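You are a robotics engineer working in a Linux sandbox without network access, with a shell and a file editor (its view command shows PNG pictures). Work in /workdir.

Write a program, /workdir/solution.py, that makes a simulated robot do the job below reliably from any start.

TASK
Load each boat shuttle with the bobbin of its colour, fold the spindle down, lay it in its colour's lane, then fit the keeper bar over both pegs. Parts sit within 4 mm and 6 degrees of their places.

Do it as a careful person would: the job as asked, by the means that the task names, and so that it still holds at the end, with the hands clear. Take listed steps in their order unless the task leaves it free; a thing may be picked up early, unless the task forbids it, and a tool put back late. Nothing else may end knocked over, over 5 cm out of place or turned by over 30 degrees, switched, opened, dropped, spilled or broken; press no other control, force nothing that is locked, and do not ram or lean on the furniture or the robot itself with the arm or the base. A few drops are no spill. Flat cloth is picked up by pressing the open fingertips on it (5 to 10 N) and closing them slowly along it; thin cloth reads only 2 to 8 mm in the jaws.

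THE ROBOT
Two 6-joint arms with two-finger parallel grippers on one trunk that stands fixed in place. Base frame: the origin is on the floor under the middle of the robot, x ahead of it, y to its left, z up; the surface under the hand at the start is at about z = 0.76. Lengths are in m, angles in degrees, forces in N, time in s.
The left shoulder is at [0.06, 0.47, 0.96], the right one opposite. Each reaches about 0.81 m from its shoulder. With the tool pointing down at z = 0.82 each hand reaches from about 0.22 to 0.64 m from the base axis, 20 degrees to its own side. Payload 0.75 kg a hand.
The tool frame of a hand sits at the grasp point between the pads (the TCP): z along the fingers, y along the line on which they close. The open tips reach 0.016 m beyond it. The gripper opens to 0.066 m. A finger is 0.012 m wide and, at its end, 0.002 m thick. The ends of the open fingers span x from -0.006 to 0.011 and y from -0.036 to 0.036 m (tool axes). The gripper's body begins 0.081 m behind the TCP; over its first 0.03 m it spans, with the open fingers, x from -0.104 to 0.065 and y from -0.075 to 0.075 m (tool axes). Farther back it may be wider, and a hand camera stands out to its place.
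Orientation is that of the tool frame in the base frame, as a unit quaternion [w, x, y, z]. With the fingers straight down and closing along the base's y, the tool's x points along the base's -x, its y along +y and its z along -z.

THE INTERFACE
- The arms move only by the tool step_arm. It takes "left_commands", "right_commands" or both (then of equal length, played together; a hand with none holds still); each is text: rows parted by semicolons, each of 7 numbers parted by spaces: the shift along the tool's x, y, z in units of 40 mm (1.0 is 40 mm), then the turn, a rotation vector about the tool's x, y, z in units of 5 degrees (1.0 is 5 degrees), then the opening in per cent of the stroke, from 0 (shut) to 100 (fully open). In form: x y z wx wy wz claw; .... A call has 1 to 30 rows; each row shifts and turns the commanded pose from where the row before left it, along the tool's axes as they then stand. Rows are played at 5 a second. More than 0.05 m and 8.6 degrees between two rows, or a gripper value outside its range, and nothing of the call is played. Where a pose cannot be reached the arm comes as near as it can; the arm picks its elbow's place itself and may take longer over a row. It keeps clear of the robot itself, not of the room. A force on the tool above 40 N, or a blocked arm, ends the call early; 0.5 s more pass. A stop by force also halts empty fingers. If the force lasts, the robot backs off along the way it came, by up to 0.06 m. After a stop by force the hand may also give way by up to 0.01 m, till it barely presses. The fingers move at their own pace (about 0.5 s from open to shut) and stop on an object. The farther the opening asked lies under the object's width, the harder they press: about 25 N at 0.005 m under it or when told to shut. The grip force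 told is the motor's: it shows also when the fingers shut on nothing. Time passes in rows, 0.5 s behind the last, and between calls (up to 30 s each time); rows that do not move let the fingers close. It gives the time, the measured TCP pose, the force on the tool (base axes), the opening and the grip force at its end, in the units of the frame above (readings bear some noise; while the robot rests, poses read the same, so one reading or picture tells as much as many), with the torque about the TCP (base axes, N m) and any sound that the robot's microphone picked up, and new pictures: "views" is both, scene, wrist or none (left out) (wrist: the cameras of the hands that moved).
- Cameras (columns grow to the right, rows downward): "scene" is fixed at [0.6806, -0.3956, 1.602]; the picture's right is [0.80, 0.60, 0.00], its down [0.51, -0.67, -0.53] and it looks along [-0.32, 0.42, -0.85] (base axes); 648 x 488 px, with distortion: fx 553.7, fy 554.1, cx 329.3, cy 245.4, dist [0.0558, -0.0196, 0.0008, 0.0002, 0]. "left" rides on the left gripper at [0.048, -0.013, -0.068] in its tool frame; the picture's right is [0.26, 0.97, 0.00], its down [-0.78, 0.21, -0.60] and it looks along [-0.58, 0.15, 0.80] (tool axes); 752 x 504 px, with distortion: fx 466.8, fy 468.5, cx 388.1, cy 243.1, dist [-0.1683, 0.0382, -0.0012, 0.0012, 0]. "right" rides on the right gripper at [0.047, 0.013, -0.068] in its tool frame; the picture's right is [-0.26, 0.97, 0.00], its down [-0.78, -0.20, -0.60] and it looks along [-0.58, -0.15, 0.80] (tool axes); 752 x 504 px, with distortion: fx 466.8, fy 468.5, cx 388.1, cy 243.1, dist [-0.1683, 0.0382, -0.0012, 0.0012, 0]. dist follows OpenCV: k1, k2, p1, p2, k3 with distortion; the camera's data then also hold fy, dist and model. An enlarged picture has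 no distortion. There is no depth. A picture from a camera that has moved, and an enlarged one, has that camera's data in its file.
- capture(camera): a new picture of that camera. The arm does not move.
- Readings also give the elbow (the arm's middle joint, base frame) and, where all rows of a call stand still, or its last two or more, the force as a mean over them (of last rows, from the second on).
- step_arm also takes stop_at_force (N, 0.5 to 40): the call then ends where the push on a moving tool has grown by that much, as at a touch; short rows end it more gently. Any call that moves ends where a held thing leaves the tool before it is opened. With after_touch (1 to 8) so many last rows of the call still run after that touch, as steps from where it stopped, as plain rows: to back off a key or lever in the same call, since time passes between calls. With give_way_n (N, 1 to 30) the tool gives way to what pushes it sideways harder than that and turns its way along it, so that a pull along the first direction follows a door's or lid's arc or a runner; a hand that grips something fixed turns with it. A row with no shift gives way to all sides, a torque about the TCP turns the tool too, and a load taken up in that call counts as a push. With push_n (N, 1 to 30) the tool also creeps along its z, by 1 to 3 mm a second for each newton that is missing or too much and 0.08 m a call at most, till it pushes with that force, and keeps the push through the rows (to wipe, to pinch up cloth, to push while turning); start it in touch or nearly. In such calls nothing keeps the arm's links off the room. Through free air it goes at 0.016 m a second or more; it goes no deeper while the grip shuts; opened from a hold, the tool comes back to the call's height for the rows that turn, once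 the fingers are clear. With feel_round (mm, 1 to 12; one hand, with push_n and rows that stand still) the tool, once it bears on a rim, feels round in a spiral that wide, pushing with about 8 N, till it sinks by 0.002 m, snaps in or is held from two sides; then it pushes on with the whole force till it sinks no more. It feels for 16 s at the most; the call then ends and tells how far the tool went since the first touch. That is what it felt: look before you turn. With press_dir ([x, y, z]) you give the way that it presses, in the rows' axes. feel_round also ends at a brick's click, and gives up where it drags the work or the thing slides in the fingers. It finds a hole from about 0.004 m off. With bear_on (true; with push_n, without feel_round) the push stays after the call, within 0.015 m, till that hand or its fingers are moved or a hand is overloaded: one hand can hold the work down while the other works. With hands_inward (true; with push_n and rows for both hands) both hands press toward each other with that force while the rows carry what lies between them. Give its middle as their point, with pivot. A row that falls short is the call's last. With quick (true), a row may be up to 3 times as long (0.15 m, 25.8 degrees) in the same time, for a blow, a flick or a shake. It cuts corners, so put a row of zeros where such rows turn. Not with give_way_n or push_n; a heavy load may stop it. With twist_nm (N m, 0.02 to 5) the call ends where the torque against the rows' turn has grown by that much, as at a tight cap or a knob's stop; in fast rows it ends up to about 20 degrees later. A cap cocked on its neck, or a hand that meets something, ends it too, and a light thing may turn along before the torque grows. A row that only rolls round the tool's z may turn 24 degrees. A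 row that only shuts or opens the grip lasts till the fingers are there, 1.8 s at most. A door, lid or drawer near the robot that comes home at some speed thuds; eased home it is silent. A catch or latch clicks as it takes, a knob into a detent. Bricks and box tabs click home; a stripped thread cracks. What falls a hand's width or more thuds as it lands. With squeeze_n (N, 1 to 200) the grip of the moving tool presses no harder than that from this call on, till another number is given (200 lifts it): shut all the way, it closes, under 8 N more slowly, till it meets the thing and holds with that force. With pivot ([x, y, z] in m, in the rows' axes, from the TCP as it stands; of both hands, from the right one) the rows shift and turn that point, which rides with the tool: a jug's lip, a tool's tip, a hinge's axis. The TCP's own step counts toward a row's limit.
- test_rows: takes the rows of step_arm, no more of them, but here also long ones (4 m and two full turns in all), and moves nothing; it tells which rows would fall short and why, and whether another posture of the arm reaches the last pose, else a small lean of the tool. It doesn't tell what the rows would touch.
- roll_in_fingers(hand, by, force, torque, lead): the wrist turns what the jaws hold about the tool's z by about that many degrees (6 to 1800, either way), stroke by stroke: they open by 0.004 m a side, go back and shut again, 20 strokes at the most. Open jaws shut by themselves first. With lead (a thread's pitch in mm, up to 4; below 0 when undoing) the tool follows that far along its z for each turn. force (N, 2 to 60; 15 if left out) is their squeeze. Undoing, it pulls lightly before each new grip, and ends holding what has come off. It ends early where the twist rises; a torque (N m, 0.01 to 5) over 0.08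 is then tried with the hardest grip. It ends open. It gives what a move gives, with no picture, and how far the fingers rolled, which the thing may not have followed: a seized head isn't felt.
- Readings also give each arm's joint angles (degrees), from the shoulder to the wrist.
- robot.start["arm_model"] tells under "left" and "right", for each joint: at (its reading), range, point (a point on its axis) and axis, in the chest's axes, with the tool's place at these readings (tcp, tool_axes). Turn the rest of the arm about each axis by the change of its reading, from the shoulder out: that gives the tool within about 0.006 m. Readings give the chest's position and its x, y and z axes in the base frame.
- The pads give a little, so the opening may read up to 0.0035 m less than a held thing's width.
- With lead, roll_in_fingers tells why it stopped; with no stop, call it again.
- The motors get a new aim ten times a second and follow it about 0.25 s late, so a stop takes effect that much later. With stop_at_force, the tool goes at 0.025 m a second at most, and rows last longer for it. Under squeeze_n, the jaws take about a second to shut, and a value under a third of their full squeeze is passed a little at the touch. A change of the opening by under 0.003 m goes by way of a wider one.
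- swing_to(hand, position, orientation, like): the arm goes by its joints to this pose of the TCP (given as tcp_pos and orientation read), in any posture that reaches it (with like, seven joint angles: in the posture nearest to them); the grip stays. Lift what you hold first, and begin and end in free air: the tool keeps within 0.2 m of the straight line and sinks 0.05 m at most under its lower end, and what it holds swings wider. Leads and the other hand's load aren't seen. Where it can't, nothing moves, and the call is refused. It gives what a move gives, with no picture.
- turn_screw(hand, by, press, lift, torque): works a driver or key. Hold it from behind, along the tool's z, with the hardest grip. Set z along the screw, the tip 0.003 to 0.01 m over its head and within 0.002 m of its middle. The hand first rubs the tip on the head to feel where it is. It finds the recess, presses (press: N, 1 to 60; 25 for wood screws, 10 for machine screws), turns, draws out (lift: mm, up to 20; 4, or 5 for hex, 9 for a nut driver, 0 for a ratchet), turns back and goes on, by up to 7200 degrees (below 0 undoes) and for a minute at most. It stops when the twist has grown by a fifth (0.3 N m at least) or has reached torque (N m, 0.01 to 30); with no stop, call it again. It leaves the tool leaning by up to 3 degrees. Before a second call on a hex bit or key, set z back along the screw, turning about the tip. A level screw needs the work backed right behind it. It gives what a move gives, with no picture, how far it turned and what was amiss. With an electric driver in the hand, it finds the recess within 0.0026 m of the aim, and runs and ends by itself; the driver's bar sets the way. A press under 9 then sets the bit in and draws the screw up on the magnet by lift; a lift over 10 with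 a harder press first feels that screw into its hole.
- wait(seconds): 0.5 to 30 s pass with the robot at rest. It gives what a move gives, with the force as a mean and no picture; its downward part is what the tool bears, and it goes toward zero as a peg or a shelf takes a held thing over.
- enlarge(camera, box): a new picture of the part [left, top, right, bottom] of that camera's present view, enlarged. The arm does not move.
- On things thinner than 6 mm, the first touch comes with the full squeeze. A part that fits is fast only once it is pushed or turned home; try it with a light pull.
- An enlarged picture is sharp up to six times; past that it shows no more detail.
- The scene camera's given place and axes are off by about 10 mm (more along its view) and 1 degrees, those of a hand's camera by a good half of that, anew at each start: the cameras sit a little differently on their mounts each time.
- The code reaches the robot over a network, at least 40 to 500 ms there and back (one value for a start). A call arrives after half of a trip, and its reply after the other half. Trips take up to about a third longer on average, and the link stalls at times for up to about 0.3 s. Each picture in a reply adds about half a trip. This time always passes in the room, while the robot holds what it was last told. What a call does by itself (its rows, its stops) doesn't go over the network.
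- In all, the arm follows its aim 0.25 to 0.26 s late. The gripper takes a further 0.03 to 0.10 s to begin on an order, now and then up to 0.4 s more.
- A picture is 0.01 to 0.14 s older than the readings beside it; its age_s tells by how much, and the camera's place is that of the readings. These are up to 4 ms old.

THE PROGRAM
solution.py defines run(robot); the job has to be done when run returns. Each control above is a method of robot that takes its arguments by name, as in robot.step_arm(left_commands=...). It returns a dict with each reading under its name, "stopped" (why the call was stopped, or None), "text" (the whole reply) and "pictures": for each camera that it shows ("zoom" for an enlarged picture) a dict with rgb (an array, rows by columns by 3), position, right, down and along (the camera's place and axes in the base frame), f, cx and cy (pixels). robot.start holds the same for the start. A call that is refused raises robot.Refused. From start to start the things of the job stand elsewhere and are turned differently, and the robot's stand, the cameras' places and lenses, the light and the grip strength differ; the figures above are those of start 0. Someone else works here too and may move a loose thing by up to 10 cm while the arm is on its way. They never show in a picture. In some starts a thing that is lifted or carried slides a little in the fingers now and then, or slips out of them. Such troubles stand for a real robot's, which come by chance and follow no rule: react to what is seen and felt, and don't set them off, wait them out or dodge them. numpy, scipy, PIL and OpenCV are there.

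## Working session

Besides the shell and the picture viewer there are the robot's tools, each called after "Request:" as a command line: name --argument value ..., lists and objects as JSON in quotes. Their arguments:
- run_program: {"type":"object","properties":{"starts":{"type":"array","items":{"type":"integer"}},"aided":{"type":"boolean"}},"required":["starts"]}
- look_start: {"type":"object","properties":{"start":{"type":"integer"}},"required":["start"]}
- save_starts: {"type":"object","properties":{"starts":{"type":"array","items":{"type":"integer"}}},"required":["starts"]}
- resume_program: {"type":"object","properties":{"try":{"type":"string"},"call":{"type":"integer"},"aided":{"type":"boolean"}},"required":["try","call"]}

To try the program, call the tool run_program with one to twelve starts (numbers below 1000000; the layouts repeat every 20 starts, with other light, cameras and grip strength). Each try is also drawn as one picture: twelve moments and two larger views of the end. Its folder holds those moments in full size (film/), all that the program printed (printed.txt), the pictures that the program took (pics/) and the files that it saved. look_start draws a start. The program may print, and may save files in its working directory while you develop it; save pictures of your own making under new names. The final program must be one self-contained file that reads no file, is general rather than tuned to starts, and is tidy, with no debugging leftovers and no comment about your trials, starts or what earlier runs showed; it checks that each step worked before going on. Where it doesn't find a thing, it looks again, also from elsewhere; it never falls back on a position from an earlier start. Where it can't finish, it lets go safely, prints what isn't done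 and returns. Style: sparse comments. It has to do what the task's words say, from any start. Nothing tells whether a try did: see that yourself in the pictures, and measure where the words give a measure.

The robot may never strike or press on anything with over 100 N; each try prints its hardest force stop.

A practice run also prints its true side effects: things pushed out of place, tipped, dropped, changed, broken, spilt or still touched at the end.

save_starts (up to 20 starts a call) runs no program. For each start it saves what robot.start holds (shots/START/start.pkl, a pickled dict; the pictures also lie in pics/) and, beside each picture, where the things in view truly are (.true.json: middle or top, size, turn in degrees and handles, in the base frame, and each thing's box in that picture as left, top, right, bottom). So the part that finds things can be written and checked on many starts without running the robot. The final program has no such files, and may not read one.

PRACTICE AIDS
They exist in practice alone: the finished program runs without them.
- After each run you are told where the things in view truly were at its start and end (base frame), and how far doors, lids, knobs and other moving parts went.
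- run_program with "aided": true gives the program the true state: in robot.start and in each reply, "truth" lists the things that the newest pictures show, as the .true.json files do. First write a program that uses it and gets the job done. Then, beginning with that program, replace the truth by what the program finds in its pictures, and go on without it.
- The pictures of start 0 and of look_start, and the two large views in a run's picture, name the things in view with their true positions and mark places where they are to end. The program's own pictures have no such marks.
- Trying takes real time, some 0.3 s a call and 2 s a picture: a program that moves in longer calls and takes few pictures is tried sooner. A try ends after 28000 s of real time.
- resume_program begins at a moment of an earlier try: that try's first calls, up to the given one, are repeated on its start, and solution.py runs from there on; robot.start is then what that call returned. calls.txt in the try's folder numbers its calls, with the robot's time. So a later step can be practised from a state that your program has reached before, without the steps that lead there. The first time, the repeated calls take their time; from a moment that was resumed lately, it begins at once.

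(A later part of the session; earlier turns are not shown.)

```bash
cd /workdir && cat dev/p4_arm.py dev/p5_world.py
```

```text
# ---------------------------------------------------------------- arms

JOINTS = [0, 1, 3, 4, 5, 6]
OPEN = 66


class Linkage(Node):
    """An arm's six joints. Its state is their zero offsets."""
    play = np.diag((np.array([1, 1, 1, 3, 3, 3]) * DEG) ** 2)

    def __init__(self, belief, model, chest):
        super().__init__(belief, self.play, Node(belief, doubt(9, 0.05)))
        self.zero = np.radians(model["at"])[JOINTS]
        self.limits = np.radians(model["range"])[JOINTS]
        self.axes = unit(np.array(model["axis"])[JOINTS])
        self.pivots = np.array(model["point"])[JOINTS] + chest
        self.end = frame(model["tcp"] + chest, Rotation.from_matrix(np.transpose(model["tool_axes"])).as_matrix())
        self.offsets, self.angles = np.zeros(6), self.zero
        self.correct(np.zeros(6))

    def chain(self, angles):
        """Tool pose, joint axes and joint places of the ideal arm."""
        pose, axes, pivots = np.eye(4), [], []
        for axis, pivot, angle in zip(self.axes, self.pivots, angles - self.zero):
            axes.append(pose[:3, :3] @ axis)
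            pivots.append(carry(pose, pivot))
            rotation = turn(axis * angle)
            pose = pose @ frame(pivot - rotation @ pivot, rotation)
        return pose @ self.end, np.array(axes), np.array(pivots)

    def jacobian(self, angles):
        pose, axes, pivots = self.chain(angles)
        return pose, np.r_[np.cross(axes, pose[:3, 3] - pivots).T, axes.T]

    def screws(self, angles):
        _, axes, pivots = self.chain(angles)
        return np.r_[np.cross(pivots, axes).T, axes.T]

    def own_sway(self):
        return adjoint(self.parent.pose) @ self.screws(self.angles + self.offsets)

    def correct(self, error):
        self.offsets = self.offsets + error
        self.local = self.chain(self.angles + self.offsets)[0]

    def read(self, angles, tool):
        """Takes the joint readings, refined by the finer reading of the tool's pose."""
        pose, jacobian = self.jacobian(angles)
        trust = np.r_[[1 / (0.07 * MM)] * 3, [1 / (0.05 * DEG)] * 3]
        rows = np.r_[jacobian * trust[:, None], np.eye(6) / (0.04 * DEG)]
        self.angles = angles + np.linalg.lstsq(rows, np.r_[gap(tool, pose) * trust, np.zeros(6)], rcond=None)[0]
        self.correct(np.zeros(6))

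    def tool_at(self, angles):
        return self.parent.pose @ self.chain(angles + self.offsets)[0]

    def solve(self, goal, angles):
        """Joint readings that put the real tool at the goal, or None."""
        goal, angles = inverse(self.parent.pose) @ goal, angles + self.offsets
        for _ in range(20):
            pose, jacobian = self.jacobian(angles)
            error = gap(goal, pose)
            if np.abs(error).max() < 1e-5:
                angles = (angles - self.offsets + np.pi) % (2 * np.pi) - np.pi
                return angles if self.slack(angles) > 0 else None
            step = np.linalg.solve(jacobian.T @ jacobian + 1e-5 * np.eye(6), jacobian.T @ error)
            angles = angles + step / max(1, np.abs(step).max() / 0.5)
        return None

    def slack(self, angles):
        """How far the posture is from joint limits, a straight elbow and a straight wrist."""
        return min((angles - self.limits[:, 0]).min() - 4 * DEG, (self.limits[:, 1] - angles).min() - 4 * DEG,
                   angles[2] - 24 * DEG, angles[4] - 14 * DEG)


class Lag:
    """How far each joint trails its aim: a rigid drift of the commanded pose, friction and sag."""

    def __init__(self, linkage):
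        self.linkage = linkage
        self.state = np.r_[np.zeros(6), .3, .65, .46, .2, .2, .3, 0, 0, -.2, 0, 0, 0] * DEG
        self.covariance = np.diag((np.repeat([0, 0.12, 0.25], 6) * DEG) ** 2)
        self.upset(0.5)

    def upset(self, degrees):
        screws = self.linkage.screws(self.linkage.angles) * degrees * DEG
        self.covariance[:6, :6] += screws @ screws.T

    def terms(self, angles, ways):
        return np.c_[np.linalg.inv(self.linkage.screws(angles)), np.diag(ways), np.eye(6)]

    def lead(self, angles, ways=np.zeros(6)):
        return self.terms(angles, ways) @ self.state

    def learn(self, aim, ways):
        self.covariance += np.diag((np.repeat([0, 0.04, 0.07], 6) * DEG) ** 2)
        self.upset(0.02)
        rows = self.terms(self.linkage.angles, ways)[ways != 0]
        misses = np.clip((aim - self.linkage.angles)[ways != 0] - rows @ self.state, -2 * DEG, 2 * DEG)
        noise = np.eye(len(rows)) * (0.15 * DEG) ** 2
        gain = np.linalg.solve(rows @ self.covariance @ rows.T + noise, rows @ self.covariance).T
        self.state += gain @ misses
        self.covariance -= gain @ rows @ self.covariance


def finger_solids(opening):
    y = opening / 2
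    finger = np.array([wedge((-13, 15, y, y + 14, -14), (-6, 7, y, y + 2, 16)),
                       wedge((-26, 27, y, y + 30, -62), (-13, 15, y, y + 14, -14)),
                       block(12, 32, y, y + 34, -62, -35)])
    return np.r_[finger, finger * (1, -1, 1)]


def link_solid(start, end, radius):
    axes = Rotation.align_vectors([end - start], [Z])[0].as_matrix()
    return carry(frame(start, axes), post(0, radius, 0, length(end - start) / MM))


class Arm:
    def __init__(self, robot, belief, side):
        self.robot, self.side, start = robot, side, robot.start
        self.linkage = Linkage(belief, start["arm_model"][side], np.array(start["chest position"]))
        self.tool = Node(belief, doubt(0, 0), self.linkage)
        self.read(start)
        mount = inverse(self.tool.pose) @ camera_pose(start["pictures"][side])
        self.camera = Node(belief, doubt(7, 0.7), self.tool, mount)
        y = mount[1, 3] / MM
        self.body = np.array([block(38, 72, y - 17, y + 17, -86, -52), block(-35, 65, -75, 75, -135, -81),
                              block(-104, -35, -40, 40, -170, -95), block(-45, 45, -45, 45, -245, -135)])
        self.home = self.aim = self.angles
        self.lag = Lag(self.linkage)
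        self.claw = 100

    @property
    def angles(self):
        return self.linkage.angles

    def read(self, reply):
        self.reply = reply
        axes = Rotation.from_quat(np.roll(reply[self.side + "_orientation"], -1)).as_matrix()
        self.linkage.read(np.radians(reply[self.side + "_joint angles"])[JOINTS], frame(reply[self.side + "_tcp_pos"], axes))
        self.tool.reset(self.linkage, np.eye(4), doubt(0.15, 0.04))
        self.opening = reply[self.side + "_grip_width"] / MM

    def distrust(self, boost):
        self.linkage.loosen(self.linkage.play * boost / 25)
        self.linkage.parent.loosen(doubt(2, 0) * boost)
        self.camera.loosen(doubt(1.5, 0.15) * boost)

    def solids(self, angles=None, opening=None):
        """Six solids for the fingers, four for the hand and two for the arm, in the base frame."""
        angles = self.angles if angles is None else angles
        tool, _, pivots = self.linkage.chain(angles + self.linkage.offsets)
        hand = carry(tool, np.r_[finger_solids(self.opening if opening is None else opening), self.body])
        links = [link_solid(pivots[2], pivots[4], 40), link_solid(pivots[1], pivots[2], 45)]
        return carry(self.linkage.parent.pose, np.r_[hand, links])

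    def blinds(self):
        """What the fingers hide from their own camera."""
        return np.r_[self.solids()[[0, 3]], self.solids(opening=self.opening + 9)[[1, 2, 4, 5]]]

    def line(self, goals, angles=None):
        """Postures along straight lines through the tool poses, or None."""
        path = [self.angles if angles is None else angles]
        for goal in goals:
            start = self.linkage.tool_at(path[-1])
            way = gap(goal, start)
            count = int(max(length(way[:3]) / (15 * MM), length(way[3:]) / (5 * DEG))) + 1
            for share in np.arange(1, count + 1) / count:
                pose = frame(start[:3, 3] + share * way[:3], turn(share * way[3:]) @ start[:3, :3])
                angles = self.linkage.solve(pose, path[-1])
                if angles is None or np.abs(angles - path[-1]).max() > 25 * DEG:
                    return None
                path.append(angles)
        return path

    def posture(self, goal):
        """Joint readings for the goal with the elbow up and the wrist bent down, or None."""
        wrist = carry(goal, (0, 0, -0.2)) - self.linkage.pivots[1]
        if length(wrist) > 0.62:
            return None
        seed = self.home + np.r_[(heading(wrist) - heading(self.linkage.end[:3, 3] - self.linkage.pivots[1]))
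                                 * np.sign(self.linkage.axes[0, 2]), np.zeros(5)]
        seed[5] += untwist(inverse(self.linkage.tool_at(seed)) @ goal)[5] * np.sign(self.linkage.axes[5] @ self.linkage.end[:3, 2])
        return self.linkage.solve(goal, seed)

    def paced(self, path, pace):
        """The path in rows of at most pace mm, with a gentle start and end."""
        poses = [self.linkage.chain(angles)[0] for angles in path]
        steps = [max(length(gap(b, a)[:3]) / (pace * MM), length(gap(b, a)[3:]) / (pace * 0.2 * DEG),
                     np.abs(qb - qa).max() / (pace * 0.2 * DEG))
                 for a, b, qa, qb in zip(poses, poses[1:], path, path[1:])]
        marks = np.r_[0, np.cumsum(steps)]
        speeds = np.ones(int(marks[-1] + 1.5))
        speeds[[0, -1]] = 0.5
        times = np.cumsum(speeds) / speeds.sum() * marks[-1]
        return np.transpose([np.interp(times, marks, joint) for joint in np.transpose(path)])

    def follow(self, path, pace=32, free=True):
        """Moves along the postures. Each joint is led by its lag, which is learnt in free air."""
        aims, last, ways = [], self.angles, np.zeros(6)
        for angles in self.paced(path, pace):
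            moving = np.abs(angles - last) > 0.05 * DEG
            ways, last = np.where(moving, np.sign(angles - last), ways), np.where(moving, angles, last)
            aims.append(angles + self.lag.lead(angles, ways))
        self.play(aims)
        if free and ways.any():
            self.lag.learn(self.aim, ways)

    def play(self, aims, views="none"):
        steps, last = [], self.aim
        for aim in aims:
            way = gap(self.linkage.chain(aim)[0], self.linkage.chain(last)[0])
            count = int(max(length(way[:3]) / (44 * MM), length(way[3:]) / (7.5 * DEG))) + 1
            steps += list(np.linspace(last, aim, count + 1)[1:])
            last = aim
        for first in range(0, len(steps), 30):
            batch = steps[first:first + 30]
            poses = [self.linkage.chain(angles)[0] for angles in [self.aim, *batch]]
            rows = [gap(inverse(a) @ b, np.eye(4)) / np.repeat([40 * MM, 5 * DEG], 3) for a, b in zip(poses, poses[1:])]
            text = ";".join(" ".join(f"{value:.5f}" for value in (*row, self.claw)) for row in rows)
            self.read(self.robot.step_arm(**{self.side + "_commands": text}, views=views))
            self.aim = batch[-1]
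            if self.reply["stopped"]:
                self.aim = self.angles + self.lag.lead(self.angles)
                self.lag.upset(1)
                raise Setback(f"the {self.side} arm stopped: {self.reply['stopped']}")

    def go(self, *goals, pace=20, free=True):
        path = self.line(goals)
        if path is None:
            raise Setback(f"the {self.side} arm cannot reach")
        self.follow(path, pace, free)

    def creep(self, goal, points, free=True):
        """A short move that takes the points to their places and leaves the jerky wrist joints at rest."""
        angles, used, weights = self.angles.copy(), [0, 1, 2, 5][:2 + len(points)], (1, 1, 0.2)
        for _ in range(3):
            _, axes, pivots = self.linkage.chain(angles + self.linkage.offsets)
            places = carry(self.linkage.tool_at(angles), points)
            change = np.cross(axes[used, None], places - pivots[used, None]) * weights
            wanted = (carry(goal, points) - places) * weights
            angles[used] += np.linalg.lstsq(change.reshape(len(used), -1).T, wanted.ravel(), rcond=None)[0]
        self.follow([self.angles, angles], 5, free)

    def miss(self, goal, points):
        """Offsets, in mm, of points that ride on the tool from where they would be at the goal."""
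        return (carry(self.tool.pose, points) - carry(goal, points)) / MM

    def settle(self, goal, tolerance, points=((0, 0, 0),), tries=5):
        """Nudges till the points are within tolerance (mm) across, and nearly so in height."""
        for _ in range(tries):
            misses = self.miss(goal, points)
            if length(gap(goal, self.tool.pose)[3:]) > 2.5 * DEG or length(misses).max() > 10:
                self.go(goal)
            elif length(misses[:, :2]).max() > tolerance or abs(misses[:, 2].mean()) > 1.3 * tolerance:
                self.creep(goal, points)
            else:
                return

    def open_to(self, opening):
        """The fingers go to this opening (mm) with the next move."""
        self.claw = np.clip(100 * opening / OPEN, 0, 100)

    def grip(self, opening):
        self.open_to(opening)
        self.play([self.aim] * 2)


# ---------------------------------------------------------------- what is where

class World:
    def __init__(self, robot):
        self.robot, self.belief = robot, Belief()
        self.arms = [Arm(robot, self.belief, side) for side in ("left", "right")]
        pictures = robot.start["pictures"]
        self.scene_camera = Node(self.belief, doubt((8, 8, 16), 1), local=camera_pose(pictures["scene"]))
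        self.overview = View(pictures["scene"], self.scene_camera, NOTHING)
        views = [self.overview, *(View(pictures[arm.side], arm.camera, NOTHING) for arm in self.arms)]
        self.casts, self.tans = {view.camera: view.cast() for view in views}, {view.camera: [0.35] for view in views}
        self.rack, self.bar = Rack(self.belief), Bar(self.belief)
        self.shuttles, self.spindles, self.bobbins = (
            {colour: kind(self.belief, colour) for colour in COLOURS} for kind in (Shuttle, Spindle, Bobbin))
        self.loose = [self.rack, *self.shuttles.values(), *self.bobbins.values(), self.bar]
        self.parts = self.loose + list(self.spindles.values())
        self.fixtures, self.bench, self.upset = [], [], False

    def holder(self, part):
        return next((arm for arm in self.arms if part.rides_on(arm.tool)), None)

    def load_of(self, arm):
        return next((part for part in self.loose if part.parent is arm.tool), None)

    def is_seated(self, part):
        if not (part.found and self.rack.found) or self.holder(part):
            return False
        marks = lattice((-part.half, part.half), (-part.width / 2, part.width / 2), (0,)) * MM
        errors = [carry(inverse(self.rack.pose @ seat) @ part.pose, marks) - marks for seat in self.rack.seats(part)]
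        return any((np.abs(error) / MM < part.leeway).all() for error in errors)

    def solids_but(self, part):
        """Of all that is known and does not ride on the part."""
        solids = [carry(p.pose, p.solids) for p in self.parts if p.found and not p.rides_on(part)]
        return np.concatenate([NOTHING, *solids, *self.fixtures])

    def arm_solids(self, camera):
        return np.concatenate([arm.blinds() if camera is arm.camera else arm.solids() for arm in self.arms])

    # ------------------------------------------------------------ changes of hold

    def clamp(self, part, arm):
        """The pads centre the part and square it; it can still slide and turn between them."""
        local = inverse(arm.tool.pose) @ part.pose @ inverse(part.lying)
        across = unit(np.cross(local[:3, 2], np.cross(Y, local[:3, 2]))) if part.round else local[:3, 1] * np.sign(local[1, 1])
        local = spin(np.cross(across, Y)) @ local
        local[1, 3] = 0
        local = local @ part.lying
        part.losses = 0
        part.reset(arm.tool, local, seen_from(local, doubt((1.5, 0.3, 1.5), (0.5, 2.5, 0.5))))
        part.play = seen_from(local, doubt((4, 0.6, 4), (3, 7, 2)))

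    def leave(self, part, base=None):
        part.attach(base, part.free_play / 4)
        part.play = part.free_play

    def thread(self, part, base, seat):
        """The part has slid home over the rods of base."""
        part.play = part.threaded_play
        part.reset(base, seat, part.play)

    def discover(self, part, pose):
        """Starts a part afresh: flat on the table, or loosely placed if other things lie under it."""
        rest = min(part.rests, key=lambda rest: abs(abs(rest[2, 2]) - abs(pose[2, 2])) + abs(TABLE + rest[2, 3] - pose[2, 3]))
        standing = rest[2, 2] > 0.5
        level = spin(Z * heading(pose[:3, 2 if part.round and not standing else 0])) @ rest
        level[:3, 3] = *pose[:2, 3], TABLE + rest[2, 3]
        part.placed, part.play = True, part.free_play
        if part.round:
            part.reset(None, level, doubt((30, 30, 8 if part.losses else 3), (3, 3, 0)) if standing else doubt((8, 30, 30), (20, 6, 0)))
        elif part is not self.rack and room(carry(level, part.skin) * (1, 1, 0) + Z * (TABLE + 8 * MM), self.solids_but(part)) < -4 * MM:
            part.reset(None, level, seen_from(part.lying, doubt((30, 30, 15), (10, 6, 20))))
        else:
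            level[2, 3] = TABLE + part.lying[2, 3]
            part.reset(None, level, seen_from(part.lying, doubt((30, 30, 1), (0.5, 0.5, 20))))
            part.play = seen_from(part.lying, doubt((6, 6, 0.5), (0.4, 0.4, 4)))
        if not self.upset:
            self.bench.append(carry(level, part.skin)[:, :2])
        if isinstance(part, Shuttle) and not self.spindles[part.colour].placed:
            spindle = self.spindles[part.colour]
            spindle.placed, spindle.parent = True, part
            spindle.set_angle(0, 0.3)

    # ------------------------------------------------------------ taking pictures

    def glance(self, arm, *wanted, witnessed=()):
        arm.play([arm.aim], views="wrist")
        return self.study(arm.reply["pictures"][arm.side], arm.camera, wanted, witnessed)

    def scan(self, *wanted):
        return self.study(self.robot.capture(camera="scene")["pictures"]["scene"], self.scene_camera, wanted)

    def zoom(self, points, *wanted):
        """Enlarges the scene picture round the points."""
        pixels = self.overview.project(carry(inverse(self.scene_camera.pose), points))
        size = self.overview.size
        half = size / 2 * np.clip(((np.ptp(pixels, axis=0) + 30) / size).max(), 1 / 6, 1)
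        middle = np.clip((pixels.min(0) + pixels.max(0)) / 2, half, size - half)
        box = [int(value) for value in (*(middle - half), *(middle + half))]
        return self.study(self.robot.enlarge(camera="scene", box=box)["pictures"]["zoom"], self.scene_camera, wanted)

    def inspect(self, *parts):
        return self.zoom(np.concatenate([carry(part.pose, part.skin) for part in parts]), *parts)

    # ------------------------------------------------------------ reading them

    def study(self, picture, camera, wanted, witnessed=()):
        """Updates all parts in the picture, hunts for those wanted, and gives the sightings by part.
        Witnessed are the sightings that the scene camera has just had."""
        view, seen = View(picture, camera, self.arm_solids(camera), np.median(self.tans[camera]), self.casts[camera]), {}
        parts = [part for part in self.parts if part in self.loose or part in wanted]
        for part in sorted(parts, key=lambda part: part not in wanted and part is not self.rack):
            witness = witnessed[part] if part in witnessed and not self.holder(part) else None
            sighting = self.locate(view, part, part in wanted, witness is not None)
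            if sighting and self.accept(camera, part, sighting, part in wanted, witness, seen):
                seen[part] = sighting
            if witness or part in seen:
                part.missed = False
        if self.rack in seen and not self.upset:
            self.tans[camera] += list(view.sample(view.hsv, carry(seen[self.rack].pose, self.rack.margins * MM))[:, 1])
        return seen

    def locate(self, view, part, wanted, vouched):
        others = [carry(p.pose, p.solids) for p in self.parts if p.found and p is not part]
        solids = carry(inverse(view.camera.pose), np.concatenate(others + [self.arm_solids(view.camera)]))
        best = self.track(view, part, solids) if part.found else None
        if vouched:
            best = best or self.track(view, part, solids, doubt(9, 2))
        elif wanted and part.parent is None and (best.share < 0.8 if best else part.missed or not part.found):
            best = self.hunt(view, part, solids, best.score + 8 if best else 0) or best
        return best if best and best.hits >= (16 if wanted else 40) else None

    def surprises(self, sighting, part, camera):
        return self.belief.surprise(part, camera, sighting.pose, sighting.weight) > 30

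    def accept(self, camera, part, sighting, wanted, witness, seen):
        """A surprise means that the part or its base has moved or, if the scene camera denies that, that the arm is ill calibrated."""
        for boost in (1, 4, 16):
            if not self.surprises(sighting, part, camera):
                break
            if witness and sighting.share < 0.8 or not wanted and (sighting.hits < 60 or camera is not self.scene_camera):
                return False
            for other in self.parts:
                if part.rides_on(other) and other not in seen:
                    other.loosen(other.play * boost)
            if witness:
                self.belief.observe(part, self.scene_camera, witness.pose, witness.weight)
                next(arm for arm in self.arms if arm.camera is camera).distrust(boost)
        self.belief.observe(part, camera, sighting.pose, sighting.weight)
        return True

    def track(self, view, part, solids, more=0):
        """Looks near the expected place. A part that should show there and does not is marked as missed."""
        expected, spread = inverse(view.camera.pose) @ part.pose, self.belief.spread(part, view.camera) + more
        showing = len(view.outline(part, expected, solids)[0])
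        if showing < 16:
            return None
        play, wide = spread + part.play / 2 + doubt(0.5, 0.2), 2 * spread + part.play
        best = self.best_fit(view, part, [(expected, 4)], play, solids)
        if best is None or best.share < 0.9:
            draws = expected @ twists(DICE.multivariate_normal(np.zeros(6), wide, 3000))
            guesses = [(part.without_spin(pose, expected), span) for pose in view.sift(part, draws, wide / 12, 2)
                       for span in {4, max(4, np.sqrt(wide.diagonal()[:3].max()) * 1.2 / MM)}]
            guesses += [(expected @ move, 4) for move in part.lookalikes()]
            other = self.best_fit(view, part, guesses, play, solids)
            if best is None or other is not None and other.score > best.score + 4:
                best = other
        if best and (best.share < 0.75 or best.hits < part.edge_count / 5) and self.surprises(best, part, view.camera):
            best = None
        if best is None and showing > part.edge_count / 2:
            part.missed = True
        return best

    def hunt(self, view, part, solids, least):
        """Looks all over the picture for a fit that scores over least; close views also for a lost part that is overturned."""
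        before, finds, spread = part.quarter, {}, doubt(15 if part is self.rack else 4, 2)
        for quarter in part.quarters if (part.losses or before) and view.is_close else (0,):
            part.quarter, likeness = quarter, 0.5 if quarter else 0.3
            guesses = []
            for rest in part.rests:
                propped = rest[2, 3] > part.rests[0][2, 3]
                steps = seen_from(rest, doubt((4, 4, 2), 2) if propped else doubt((4, 4, 0.5), (0.3, 0.3, 2)))
                guesses += view.sift(part, view.scatter(part, rest), steps, 4)
            best = self.best_fit(view, part, itertools.product([guess @ flip for guess in guesses for flip in part.flips], (4, 10)),
                                 spread, solids, likeness)
            if best:
                best = self.best_fit(view, part, [(best.pose @ move, 4) for move in (np.eye(4), *part.lookalikes())], spread, solids, likeness)
            if best and best.score > least and best.hits >= 0.35 * part.edge_count and best.holed == part.holed and not (
                    quarter and room(carry(view.camera.pose @ best.pose, part.skin), self.solids_but(part)) < -6 * MM):
                finds[quarter] = best
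        part.quarter = max(finds, key=lambda quarter: finds[quarter].score, default=before)
        if not finds:
            return None
        self.discover(part, view.camera.pose @ finds[part.quarter].pose)
        expected = inverse(view.camera.pose) @ part.pose
        return view.fit(part, part.without_spin(finds[part.quarter].pose, expected), spread, solids)

    def best_fit(self, view, part, guesses, spread, solids, likeness=None):
        """Near the expected place, edges that fit well count even if the tints are off."""
        def is_good(sighting):
            if likeness is None and sighting.share > 0.85 and (sighting.hits > part.edge_count / 2 or self.holder(part)):
                return True
            return sighting.share > part.least_share and view.likeness(part, sighting.pose[None], solids)[0] > (likeness or 0.05)

        sightings = [view.fit(part, guess, spread, solids, span) for guess, span in guesses]
        return max(filter(is_good, sightings), key=lambda sighting: sighting.score, default=None)
```

```bash
cd /workdir && cat dev/p6_plan.py dev/p7_job.py
```

```text
# ---------------------------------------------------------------- keeping clear

class Surroundings:
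    """What an arm, with all that it holds, has to keep clear of. Distances are in mm."""

    def __init__(self, world, arm, spared=()):
        self.arm = arm
        parts = [p for p in world.parts if p.found and not any(p.rides_on(s) for s in (arm.tool, *spared))]
        others = [other.solids() for other in world.arms if other is not arm]
        self.solids = np.concatenate([carry(p.pose, p.solids) for p in parts] + others + world.fixtures)
        self.points = np.concatenate([carry(p.pose, p.skin) for p in parts] + [s.reshape(-1, 3) for s in others]
                                     + [skin(solids) for solids in world.fixtures])
        self.load = [carry(inverse(arm.tool.pose) @ p.pose, p.solids) for p in world.parts if p.rides_on(arm.tool)]

    def distances(self, solids):
        corners = solids.reshape(-1, 3)
        near = ((self.points > corners.min(0) - 0.04) & (self.points < corners.max(0) + 0.04)).all(1)
        return min(room(self.points[near], solids), room(corners, self.solids), corners[:, 2].min() - TABLE) / MM

    def clearance(self, angles, opening=None):
        """For the fingers and for the rest of the arm."""
        solids = self.arm.solids(angles, opening)
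        return self.distances(solids[:6]), min(self.distances(solids[6:]), (solids[6:, :, 2].min() - TABLE) / MM - 15)

    def least(self, angles):
        load = [self.distances(carry(self.arm.linkage.tool_at(angles), solids)) for solids in self.load]
        return min(*self.clearance(angles), *load)

    def route(self, goal):
        """The lowest clear way to the posture: up by the shoulder, across and down."""
        def tool(angles):
            return self.arm.linkage.tool_at(angles)

        def footprint(angles):
            return carry(tool(angles), lattice((-60, 60), (-20, 20), (0,)) * MM)[:, :2] / MM

        def needed(angles):
            """Only close to its ends may the way be as tight as they are."""
            return min(tight + 0.3 * max(0, length(footprint(angles) - marks).max() - 12) for marks, tight in ends)

        start = self.arm.angles
        ends = [(footprint(angles), self.least(angles) - 2) for angles in (start, goal)]
        for margin, lift in itertools.product((20, 8), (0, 15, 30, 50, 75, 110, 150, 200, 260)):
            top = min(tool(start)[2, 3], tool(goal)[2, 3]) / MM + lift
            corners = [start, *(angles - max(0, top - tool(angles)[2, 3] / MM) / 8 * DEG * np.eye(6)[1] for angles in (start, goal)), goal]
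            path = [start] + [angles for a, b in zip(corners, corners[1:])
                              for angles in np.linspace(a, b, int(np.abs(b - a).max() / (2 * DEG)) + 2)[1:]]
            if all(self.least(angles) >= min(margin, needed(angles)) for angles in DICE.permutation(path)):
                return path
        raise Setback(f"the {self.arm.side} arm finds no clear way")


# ---------------------------------------------------------------- handling

def backed(tool, distance=55):
    """The pose from which the tool comes in."""
    return frame(unit(Z - tool[:3, 2]) * distance * MM) @ tool


class Hands:
    """Getting about, looking, taking and leaving."""

    def __init__(self, robot):
        self.robot, self.world = robot, World(robot)
        self.left, self.right = self.world.arms
        self.calibrated, self.origins, self.whim = [], {}, 0
        self.berths = {arm: self.berth(arm) for arm in self.world.arms}

    # ------------------------------------------------------------ getting about

    def travel(self, arm, tool):
        angles = arm.posture(tool)
        if angles is None:
            raise Setback(f"the {arm.side} arm cannot reach")
        arm.follow(Surroundings(self.world, arm).route(angles), 20 if self.world.load_of(arm) else 32)

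    def berth(self, arm):
        """The resting pose that hides least of the table from the scene camera."""
        shoulder = arm.linkage.pivots[1]
        field = lattice(np.linspace(0.28, 0.56, 8), np.linspace(-0.32, 0.5, 22), (TABLE,))
        spots = [frame((*shoulder[:2], TABLE)) @ spin(-Z * inwards * DEG * np.sign(shoulder[1])) @ shift(reach, 0, height) @ pointing(0)
                 for reach, inwards, height in ((220, 0, 280), (150, 0, 380), (220, 45, 380))]
        return min(spots, key=lambda spot: hidden(self.world.scene_camera.pose[:3, 3], field, arm.solids(arm.posture(spot))).sum())

    def park(self, but=None):
        for arm, berth in self.berths.items():
            if arm is not but and length(gap(berth, arm.tool.pose)[:3]) > 40 * MM:
                self.travel(arm, berth)

    def cost(self, around, tool, opening, lift, margin=0):
        """How awkward a tool pose is, with the ways to it from behind and from lift mm above; infinite if it can't be had."""
        arm = around.arm
        angles = arm.posture(tool) if tool[2, 2] < -0.3 else None
        if angles is None:
            return np.inf
        postures = angles, arm.linkage.solve(raised(tool, lift), angles), arm.posture(backed(tool))
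        if any(posture is None for posture in postures):
            return np.inf
        fingers, body = around.clearance(angles, opening)
        if fingers < 0.5 + margin or body < 4 + margin:
            return np.inf
        slack = min(map(arm.linkage.slack, postures)) / DEG
        blind = hidden(self.world.scene_camera.pose[:3, 3], raised(tool, -40)[None, :3, 3], arm.solids(angles, opening))[0]
        return max(0, 20 - slack) + 2 * max(0, 4 - fingers) + max(0, 18 - body) + 6 * blind + abs(angles[5]) + abs(angles[3])

    def choose(self, arm, part, goals, lift):
        """The best grasp for taking the part and setting it at one of the goals, or None. Whim varies the choice."""
        around = Surroundings(self.world, arm, [part])
        options = [(penalty + DICE.uniform(0, self.whim) + self.cost(around, part.pose @ grasp, part.opening, 50), grasp)
                   for penalty, grasp in part.grasps()]
        least, best = np.inf, None
        for cost, grasp in sorted(options, key=lambda option: option[0]):
            if cost >= least:
                break
            cost += min(self.cost(around, goal @ end @ grasp, part.width + 8, lift) for goal in goals for end in part.ends)
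            if cost < least:
                least, best = cost, grasp
        return best

    def best_seat(self, arm, part, base, seats, lift):
        """The seat on base that the arm can best bring the held part to."""
        around = Surroundings(self.world, arm)
        costs = [self.cost(around, base.pose @ seat @ inverse(part.local), part.width + 5, lift, -2) for seat in seats]
        if np.isinf(min(costs)):
            self.put_away(arm)
            raise Setback(f"the {part.name} cannot be brought to its place as it was held")
        return seats[np.argmin(costs)]

    # ------------------------------------------------------------ finding things

    def aim_camera(self, arm, point, swing=0, tilt=0):
        """Turns the hand camera on a point, if it can; swing is the view's turn away from the arm's direction."""
        self.park(but=arm)
        ray = np.array((0.35, -0.35, 1) if self.world.load_of(arm) else (0, -0.2, 1))
        if not self.world.load_of(arm):
            arm.open_to(OPEN)
        target = carry(arm.camera.local, unit(ray) * 0.26)
        around = Surroundings(self.world, arm)
        for share, lean in itertools.product((1, 0.5), (0, 12, -12, 24, 36)):
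            azimuth = heading(point - arm.linkage.pivots[1]) + share * swing * DEG
            tool = frame(point) @ pointing(azimuth, (tilt + lean) * DEG) @ inverse(frame(target))
            angles = arm.posture(tool)
            if angles is not None and around.least(angles) > 30 and tool[2, 3] > TABLE + 0.12:
                self.travel(arm, tool)
                return True
        return False

    def look_at(self, point, parts):
        arm = min(self.world.arms, key=lambda arm: length(point - arm.linkage.pivots[1]))
        return self.world.glance(arm, *parts) if self.aim_camera(arm, point) else {}

    def calibrate(self, arm):
        """Shows the hand camera, from several sides, parts that the scene camera has just seen."""
        world = self.world
        if arm in self.calibrated:
            return
        self.find(world.rack)
        near = min((part for part in world.loose if part.found and part is not world.bar and not world.holder(part)),
                   key=lambda part: length(part.pose[:3, 3] - arm.linkage.pivots[1]))
        for part, swing, tilt in ((world.rack, 0, 10), (world.rack, 70, -10), (world.rack, -60, 0),
                                  (near, 0, 0), (near, 70, -10), (near, -60, 15)):
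            if self.aim_camera(arm, part.pose[:3, 3], swing, tilt):
                world.glance(arm, part, witnessed=world.scan(part))
        self.calibrated.append(arm)

    def looks(self, parts):
        """Ever more thorough looks for the parts; each gives those that it shows."""
        world = self.world

        def known():
            return (part for part in list(parts) if part in parts and part.found)

        for part in known():
            yield world.inspect(*[p for p in known() if length(p.pose[:3, 3] - part.pose[:3, 3]) < 0.12])
        self.park()
        yield world.scan(*parts)
        for part in known():
            yield world.inspect(part)
        for part in known():
            yield self.look_at(part.pose[:3, 3], parts)
        for part in parts:
            if part.parent is None or part.missed and not world.holder(part):
                world.leave(part)
                part.missed = True
        self.park()
        spots = sorted(lattice((0.36, 0.54), np.arange(-0.28, 0.5, 0.18), (TABLE,)), key=lambda spot: length(spot - parts[0].pose[:3, 3]))
        for spot in spots:
            yield world.zoom(spot + lattice((-0.16, 0.16), (-0.16, 0.16), (0,)), *parts)
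        for spot in spots:
            yield self.look_at(spot, parts)

    def find(self, *parts):
        missing = list(parts)
        for seen in itertools.chain([{}], self.looks(missing)):
            missing[:] = [part for part in missing if part not in seen]
            if not missing:
                return
        for part in missing:
            if part.parent is None:
                part.lose()
        raise Setback("cannot find the " + " or the ".join(part.name for part in missing))

    def find_upright(self, *parts):
        self.find(*parts)
        for part in parts:
            if part.quarter:
                raise Setback(f"the {part.name} lies overturned")

    def look_across(self, part, point, *wanted):
        """Looks at the long side of the part till the last thing wanted shows."""
        arm = self.left
        across = ((heading(part.pose[:3, 0]) - heading(point - arm.linkage.pivots[1])) / DEG + 90) % 180
        for swing in sorted((across, across - 180), key=abs):
            if self.aim_camera(arm, point, swing, 25) and wanted[-1] in self.world.glance(arm, *wanted):
                return

    def watch(self, arm, *parts):
        """Looks with both cameras, and stops if a part is not where it should show."""
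        seen = self.world.inspect(*parts)
        seen |= self.world.glance(arm, *parts, witnessed=seen)
        for part in parts:
            if part.missed and part not in seen and not self.world.holder(part):
                raise Setback(f"the {part.name} is not where it was")
        self.check_hold(arm)
        return seen

    # ------------------------------------------------------------ taking and leaving

    def check_hold(self, arm):
        part = self.world.load_of(arm)
        if part is not None and arm.opening < part.width - 6:
            self.world.leave(part)
            part.lose()
            raise Setback(f"the {part.name} slipped out of the fingers")

    def pick(self, arm, part, base, seats, lift):
        """Takes the part so that it can be brought to one of the seats on base."""
        world = self.world
        self.calibrate(arm)
        self.park(but=arm)
        for _ in range(4):
            grasp = self.choose(arm, part, [base.pose @ seat for seat in seats], lift)
            if grasp is None:
                raise Setback(f"the {arm.side} hand finds no grasp on the {part.name}")
            planned = part.pose @ grasp
            arm.open_to(part.opening)
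            self.travel(arm, backed(planned))
            if part not in self.watch(arm, part):
                raise Setback(f"the {part.name} does not show")
            if length(carry(part.pose @ grasp, np.eye(3) * 0.08) - carry(planned, np.eye(3) * 0.08)).max() < 10 * MM:
                break
        else:
            raise Setback(f"the {part.name} does not stay put")
        self.calibrated.remove(arm)
        arm.go(backed(part.pose @ grasp, 25), part.pose @ grasp, pace=14)
        world.glance(arm, part)
        if length(arm.miss(part.pose @ grasp, [0 * X]))[0] > 10:
            raise Setback(f"the fingers did not get round the {part.name}")
        arm.settle(part.pose @ grasp, 1.3, tries=3)
        arm.grip(0)
        if not -5 < arm.opening - part.width < 2.5:
            arm.grip(part.opening)
            world.leave(part)
            part.lose()
            raise Setback(f"the fingers missed the {part.name}")
        self.calibrated.append(arm)
        if part.round:
            if part.pose[2, 2] > 0.9 and part.pose[2, 3] > TABLE + 5 * MM:
                world.fixtures.append(carry(frame((*part.pose[:2, 3], TABLE)), [post(0, 4, 0, 38), post(0, 25, 0, 12)]))
            if grasp[2, 2] > 0:
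                part.local = part.local @ part.ends[1]
        self.origins[part] = part.pose
        world.clamp(part, arm)
        arm.go(raised(arm.tool.pose, 45 if part.round else 32), pace=12, free=False)
        world.glance(arm, part)
        self.check_hold(arm)

    def take(self, part, base, seats, lift):
        """Gets the part upright into the left hand, with the right one's help if need be."""
        self.find_upright(*[p for p in (base, part) if not self.world.holder(p)])
        self.park(but=self.left)
        if part.parent is not self.left.tool:
            if self.world.holder(part) or self.choose(self.left, part, [base.pose @ seat for seat in seats], lift) is None:
                self.pass_over(part)
            self.pick(self.left, part, base, seats, lift)
        return self.best_seat(self.left, part, base, seats, lift)

    def turn_up(self, part):
        """Lets an overturned part topple on the table, by a quarter turn."""
        world = self.world
        if not world.holder(part):
            if part.quarter == 1 and part is not world.bar:
                part.placed = False
                self.look_across(part, part.pose[:3, 3], part)
            self.find(part)
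            if not part.quarter:
                return
            spots = sorted(self.table_spots(part, part.toppling()), key=lambda spot: length(spot[:3, 3] - self.left.linkage.pivots[1]))
            if not spots:
                raise Setback(f"there is no room to turn the {part.name} up")
            spots = spots[::len(spots) // 30 + 1]
            arm = self.right if self.choose(self.left, part, spots, 40) is None else self.left
            self.pick(arm, part, world.rack, inverse(world.rack.pose) @ spots, 40)
        self.set_down(world.holder(part), part, self.table_spots(part, part.toppling()))
        part.lose()
        self.find(part)

    def pass_over(self, part):
        """The right hand sets the part on the rack, where both hands reach."""
        rack, spots = self.world.rack, self.rack_spots(part)
        if not spots:
            raise Setback(f"the left hand finds no grasp on the {part.name}")
        if part.parent is not self.right.tool:
            self.pick(self.right, part, rack, spots, 40)
        self.set_down(self.right, part, [rack.pose @ spot for spot in spots])
        self.park(but=self.left)
        self.find(part)

    def rack_spots(self, part, colours=COLOURS):
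        """A bobbin stands in an empty lane of these colours; the bar lies on the laid shuttles."""
        world, rack = self.world, self.world.rack
        laid = [colour for colour in COLOURS if world.is_seated(world.shuttles[colour])]
        if not rack.found or isinstance(part, Shuttle) or part.quarter:
            return []
        if part.round:
            return [shift(rack.lanes[colour], y, rack.floor) @ spin(Z * azimuth * DEG)
                    for colour in colours if colour not in laid for y in (-60, 60) for azimuth in range(0, 360, 45)]

        def is_borne(spot):
            points = carry(spot, np.outer(np.arange(-100, 101, 4), X) * MM) / MM
            borne = (np.abs(points[:, :1] - [rack.lanes[colour] for colour in laid]) < 13).any(1) & (np.abs(points[:, 1]) < 75)
            return borne[:19].any() and borne[-19:].any() and room(carry(spot, part.skin), rack.solids[1:]) > 10 * MM

        return list(filter(is_borne, [shift(x, y, rack.floor + 26.4) @ spin(Z * yaw * DEG)
                                      for x in (-56, -28, 0, 28, 56) for y in (-35, 0, 35) for yaw in range(0, 360, 15)]))

    def table_spots(self, part, rest):
        """Free places amid those where parts first lay."""
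        bench, solids = ConvexHull(np.concatenate(self.world.bench)), self.world.solids_but(part)
        places = lattice(*[np.arange(low, high, 0.025) for low, high in zip(bench.min_bound, bench.max_bound)], (TABLE,))
        spots = [frame(place) @ spin(Z * yaw * DEG) @ rest for place in places for yaw in range(0, 360, 30)]

        def depth(points):
            return -(points.reshape(-1, 3)[:, :2] @ bench.equations[:, :2].T + bench.equations[:, 2]).max()

        return [spot for spot in spots if depth(spot[:3, 3]) > 45 * MM and depth(carry(spot, part.solids)) > 0
                and room(carry(spot, part.skin), solids) > 15 * MM]

    def set_down(self, arm, part, *choices):
        """Leaves the part at the handiest spot of the first list that has one."""
        self.park(but=arm)
        around = Surroundings(self.world, arm)
        for spots in choices:
            costs = [self.cost(around, raised(spot @ inverse(part.local), 7), part.width + 9, 40)
                     + 40 * length(spot[:3, 3] - self.left.linkage.pivots[1]) for spot in spots]
            if min(costs, default=np.inf) < np.inf:
                break
        else:
            raise Setback(f"there is no room to set the {part.name} down")
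        spot = spots[np.argmin(costs)]
        self.travel(arm, raised(spot @ inverse(part.local), 30))
        self.watch(arm, part)
        arm.go(raised(spot @ inverse(part.local), 6), pace=12)
        arm.go(raised(spot @ inverse(part.local), -0.5), pace=5, free=False)
        self.release(arm, part)

    def put_away(self, arm):
        part = self.world.load_of(arm)
        on_rack = [self.world.rack.pose @ spot for spot in self.rack_spots(part, [part.colour])]
        self.set_down(arm, part, on_rack, self.table_spots(part, part.lying), [] if part.round else [self.origins[part]])

    def release(self, arm, part, base=None):
        """If one finger lies over the part, the hand first draws off level, which helps the part to topple."""
        self.check_hold(arm)
        arm.grip(part.width + 9)
        self.world.leave(part, base)
        if abs(arm.tool.pose[2, 1]) > 0.5:
            arm.go(frame(-35 * MM * unit(arm.tool.pose[:3, 2] * (1, 1, 0))) @ arm.tool.pose, pace=7)
        arm.go(backed(arm.tool.pose, 50), pace=14)

    def recover(self):
        """Gets the hands clear and looks at everything anew."""
        world = self.world
        world.upset = True
        for arm in world.arms:
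            with suppress(Setback):
                self.check_hold(arm)
            part = world.load_of(arm)
            for height in (100, 60, 30):
                away = raised(arm.tool.pose, height) if part else backed(arm.tool.pose, height)
                if arm.tool.pose[2, 3] < TABLE + 0.19 and arm.line([away]):
                    arm.go(away, pace=12, free=False)
                    break
        self.park()
        world.scan(*world.loose)
        for spindle in world.spindles.values():
            spindle.missed = True
```

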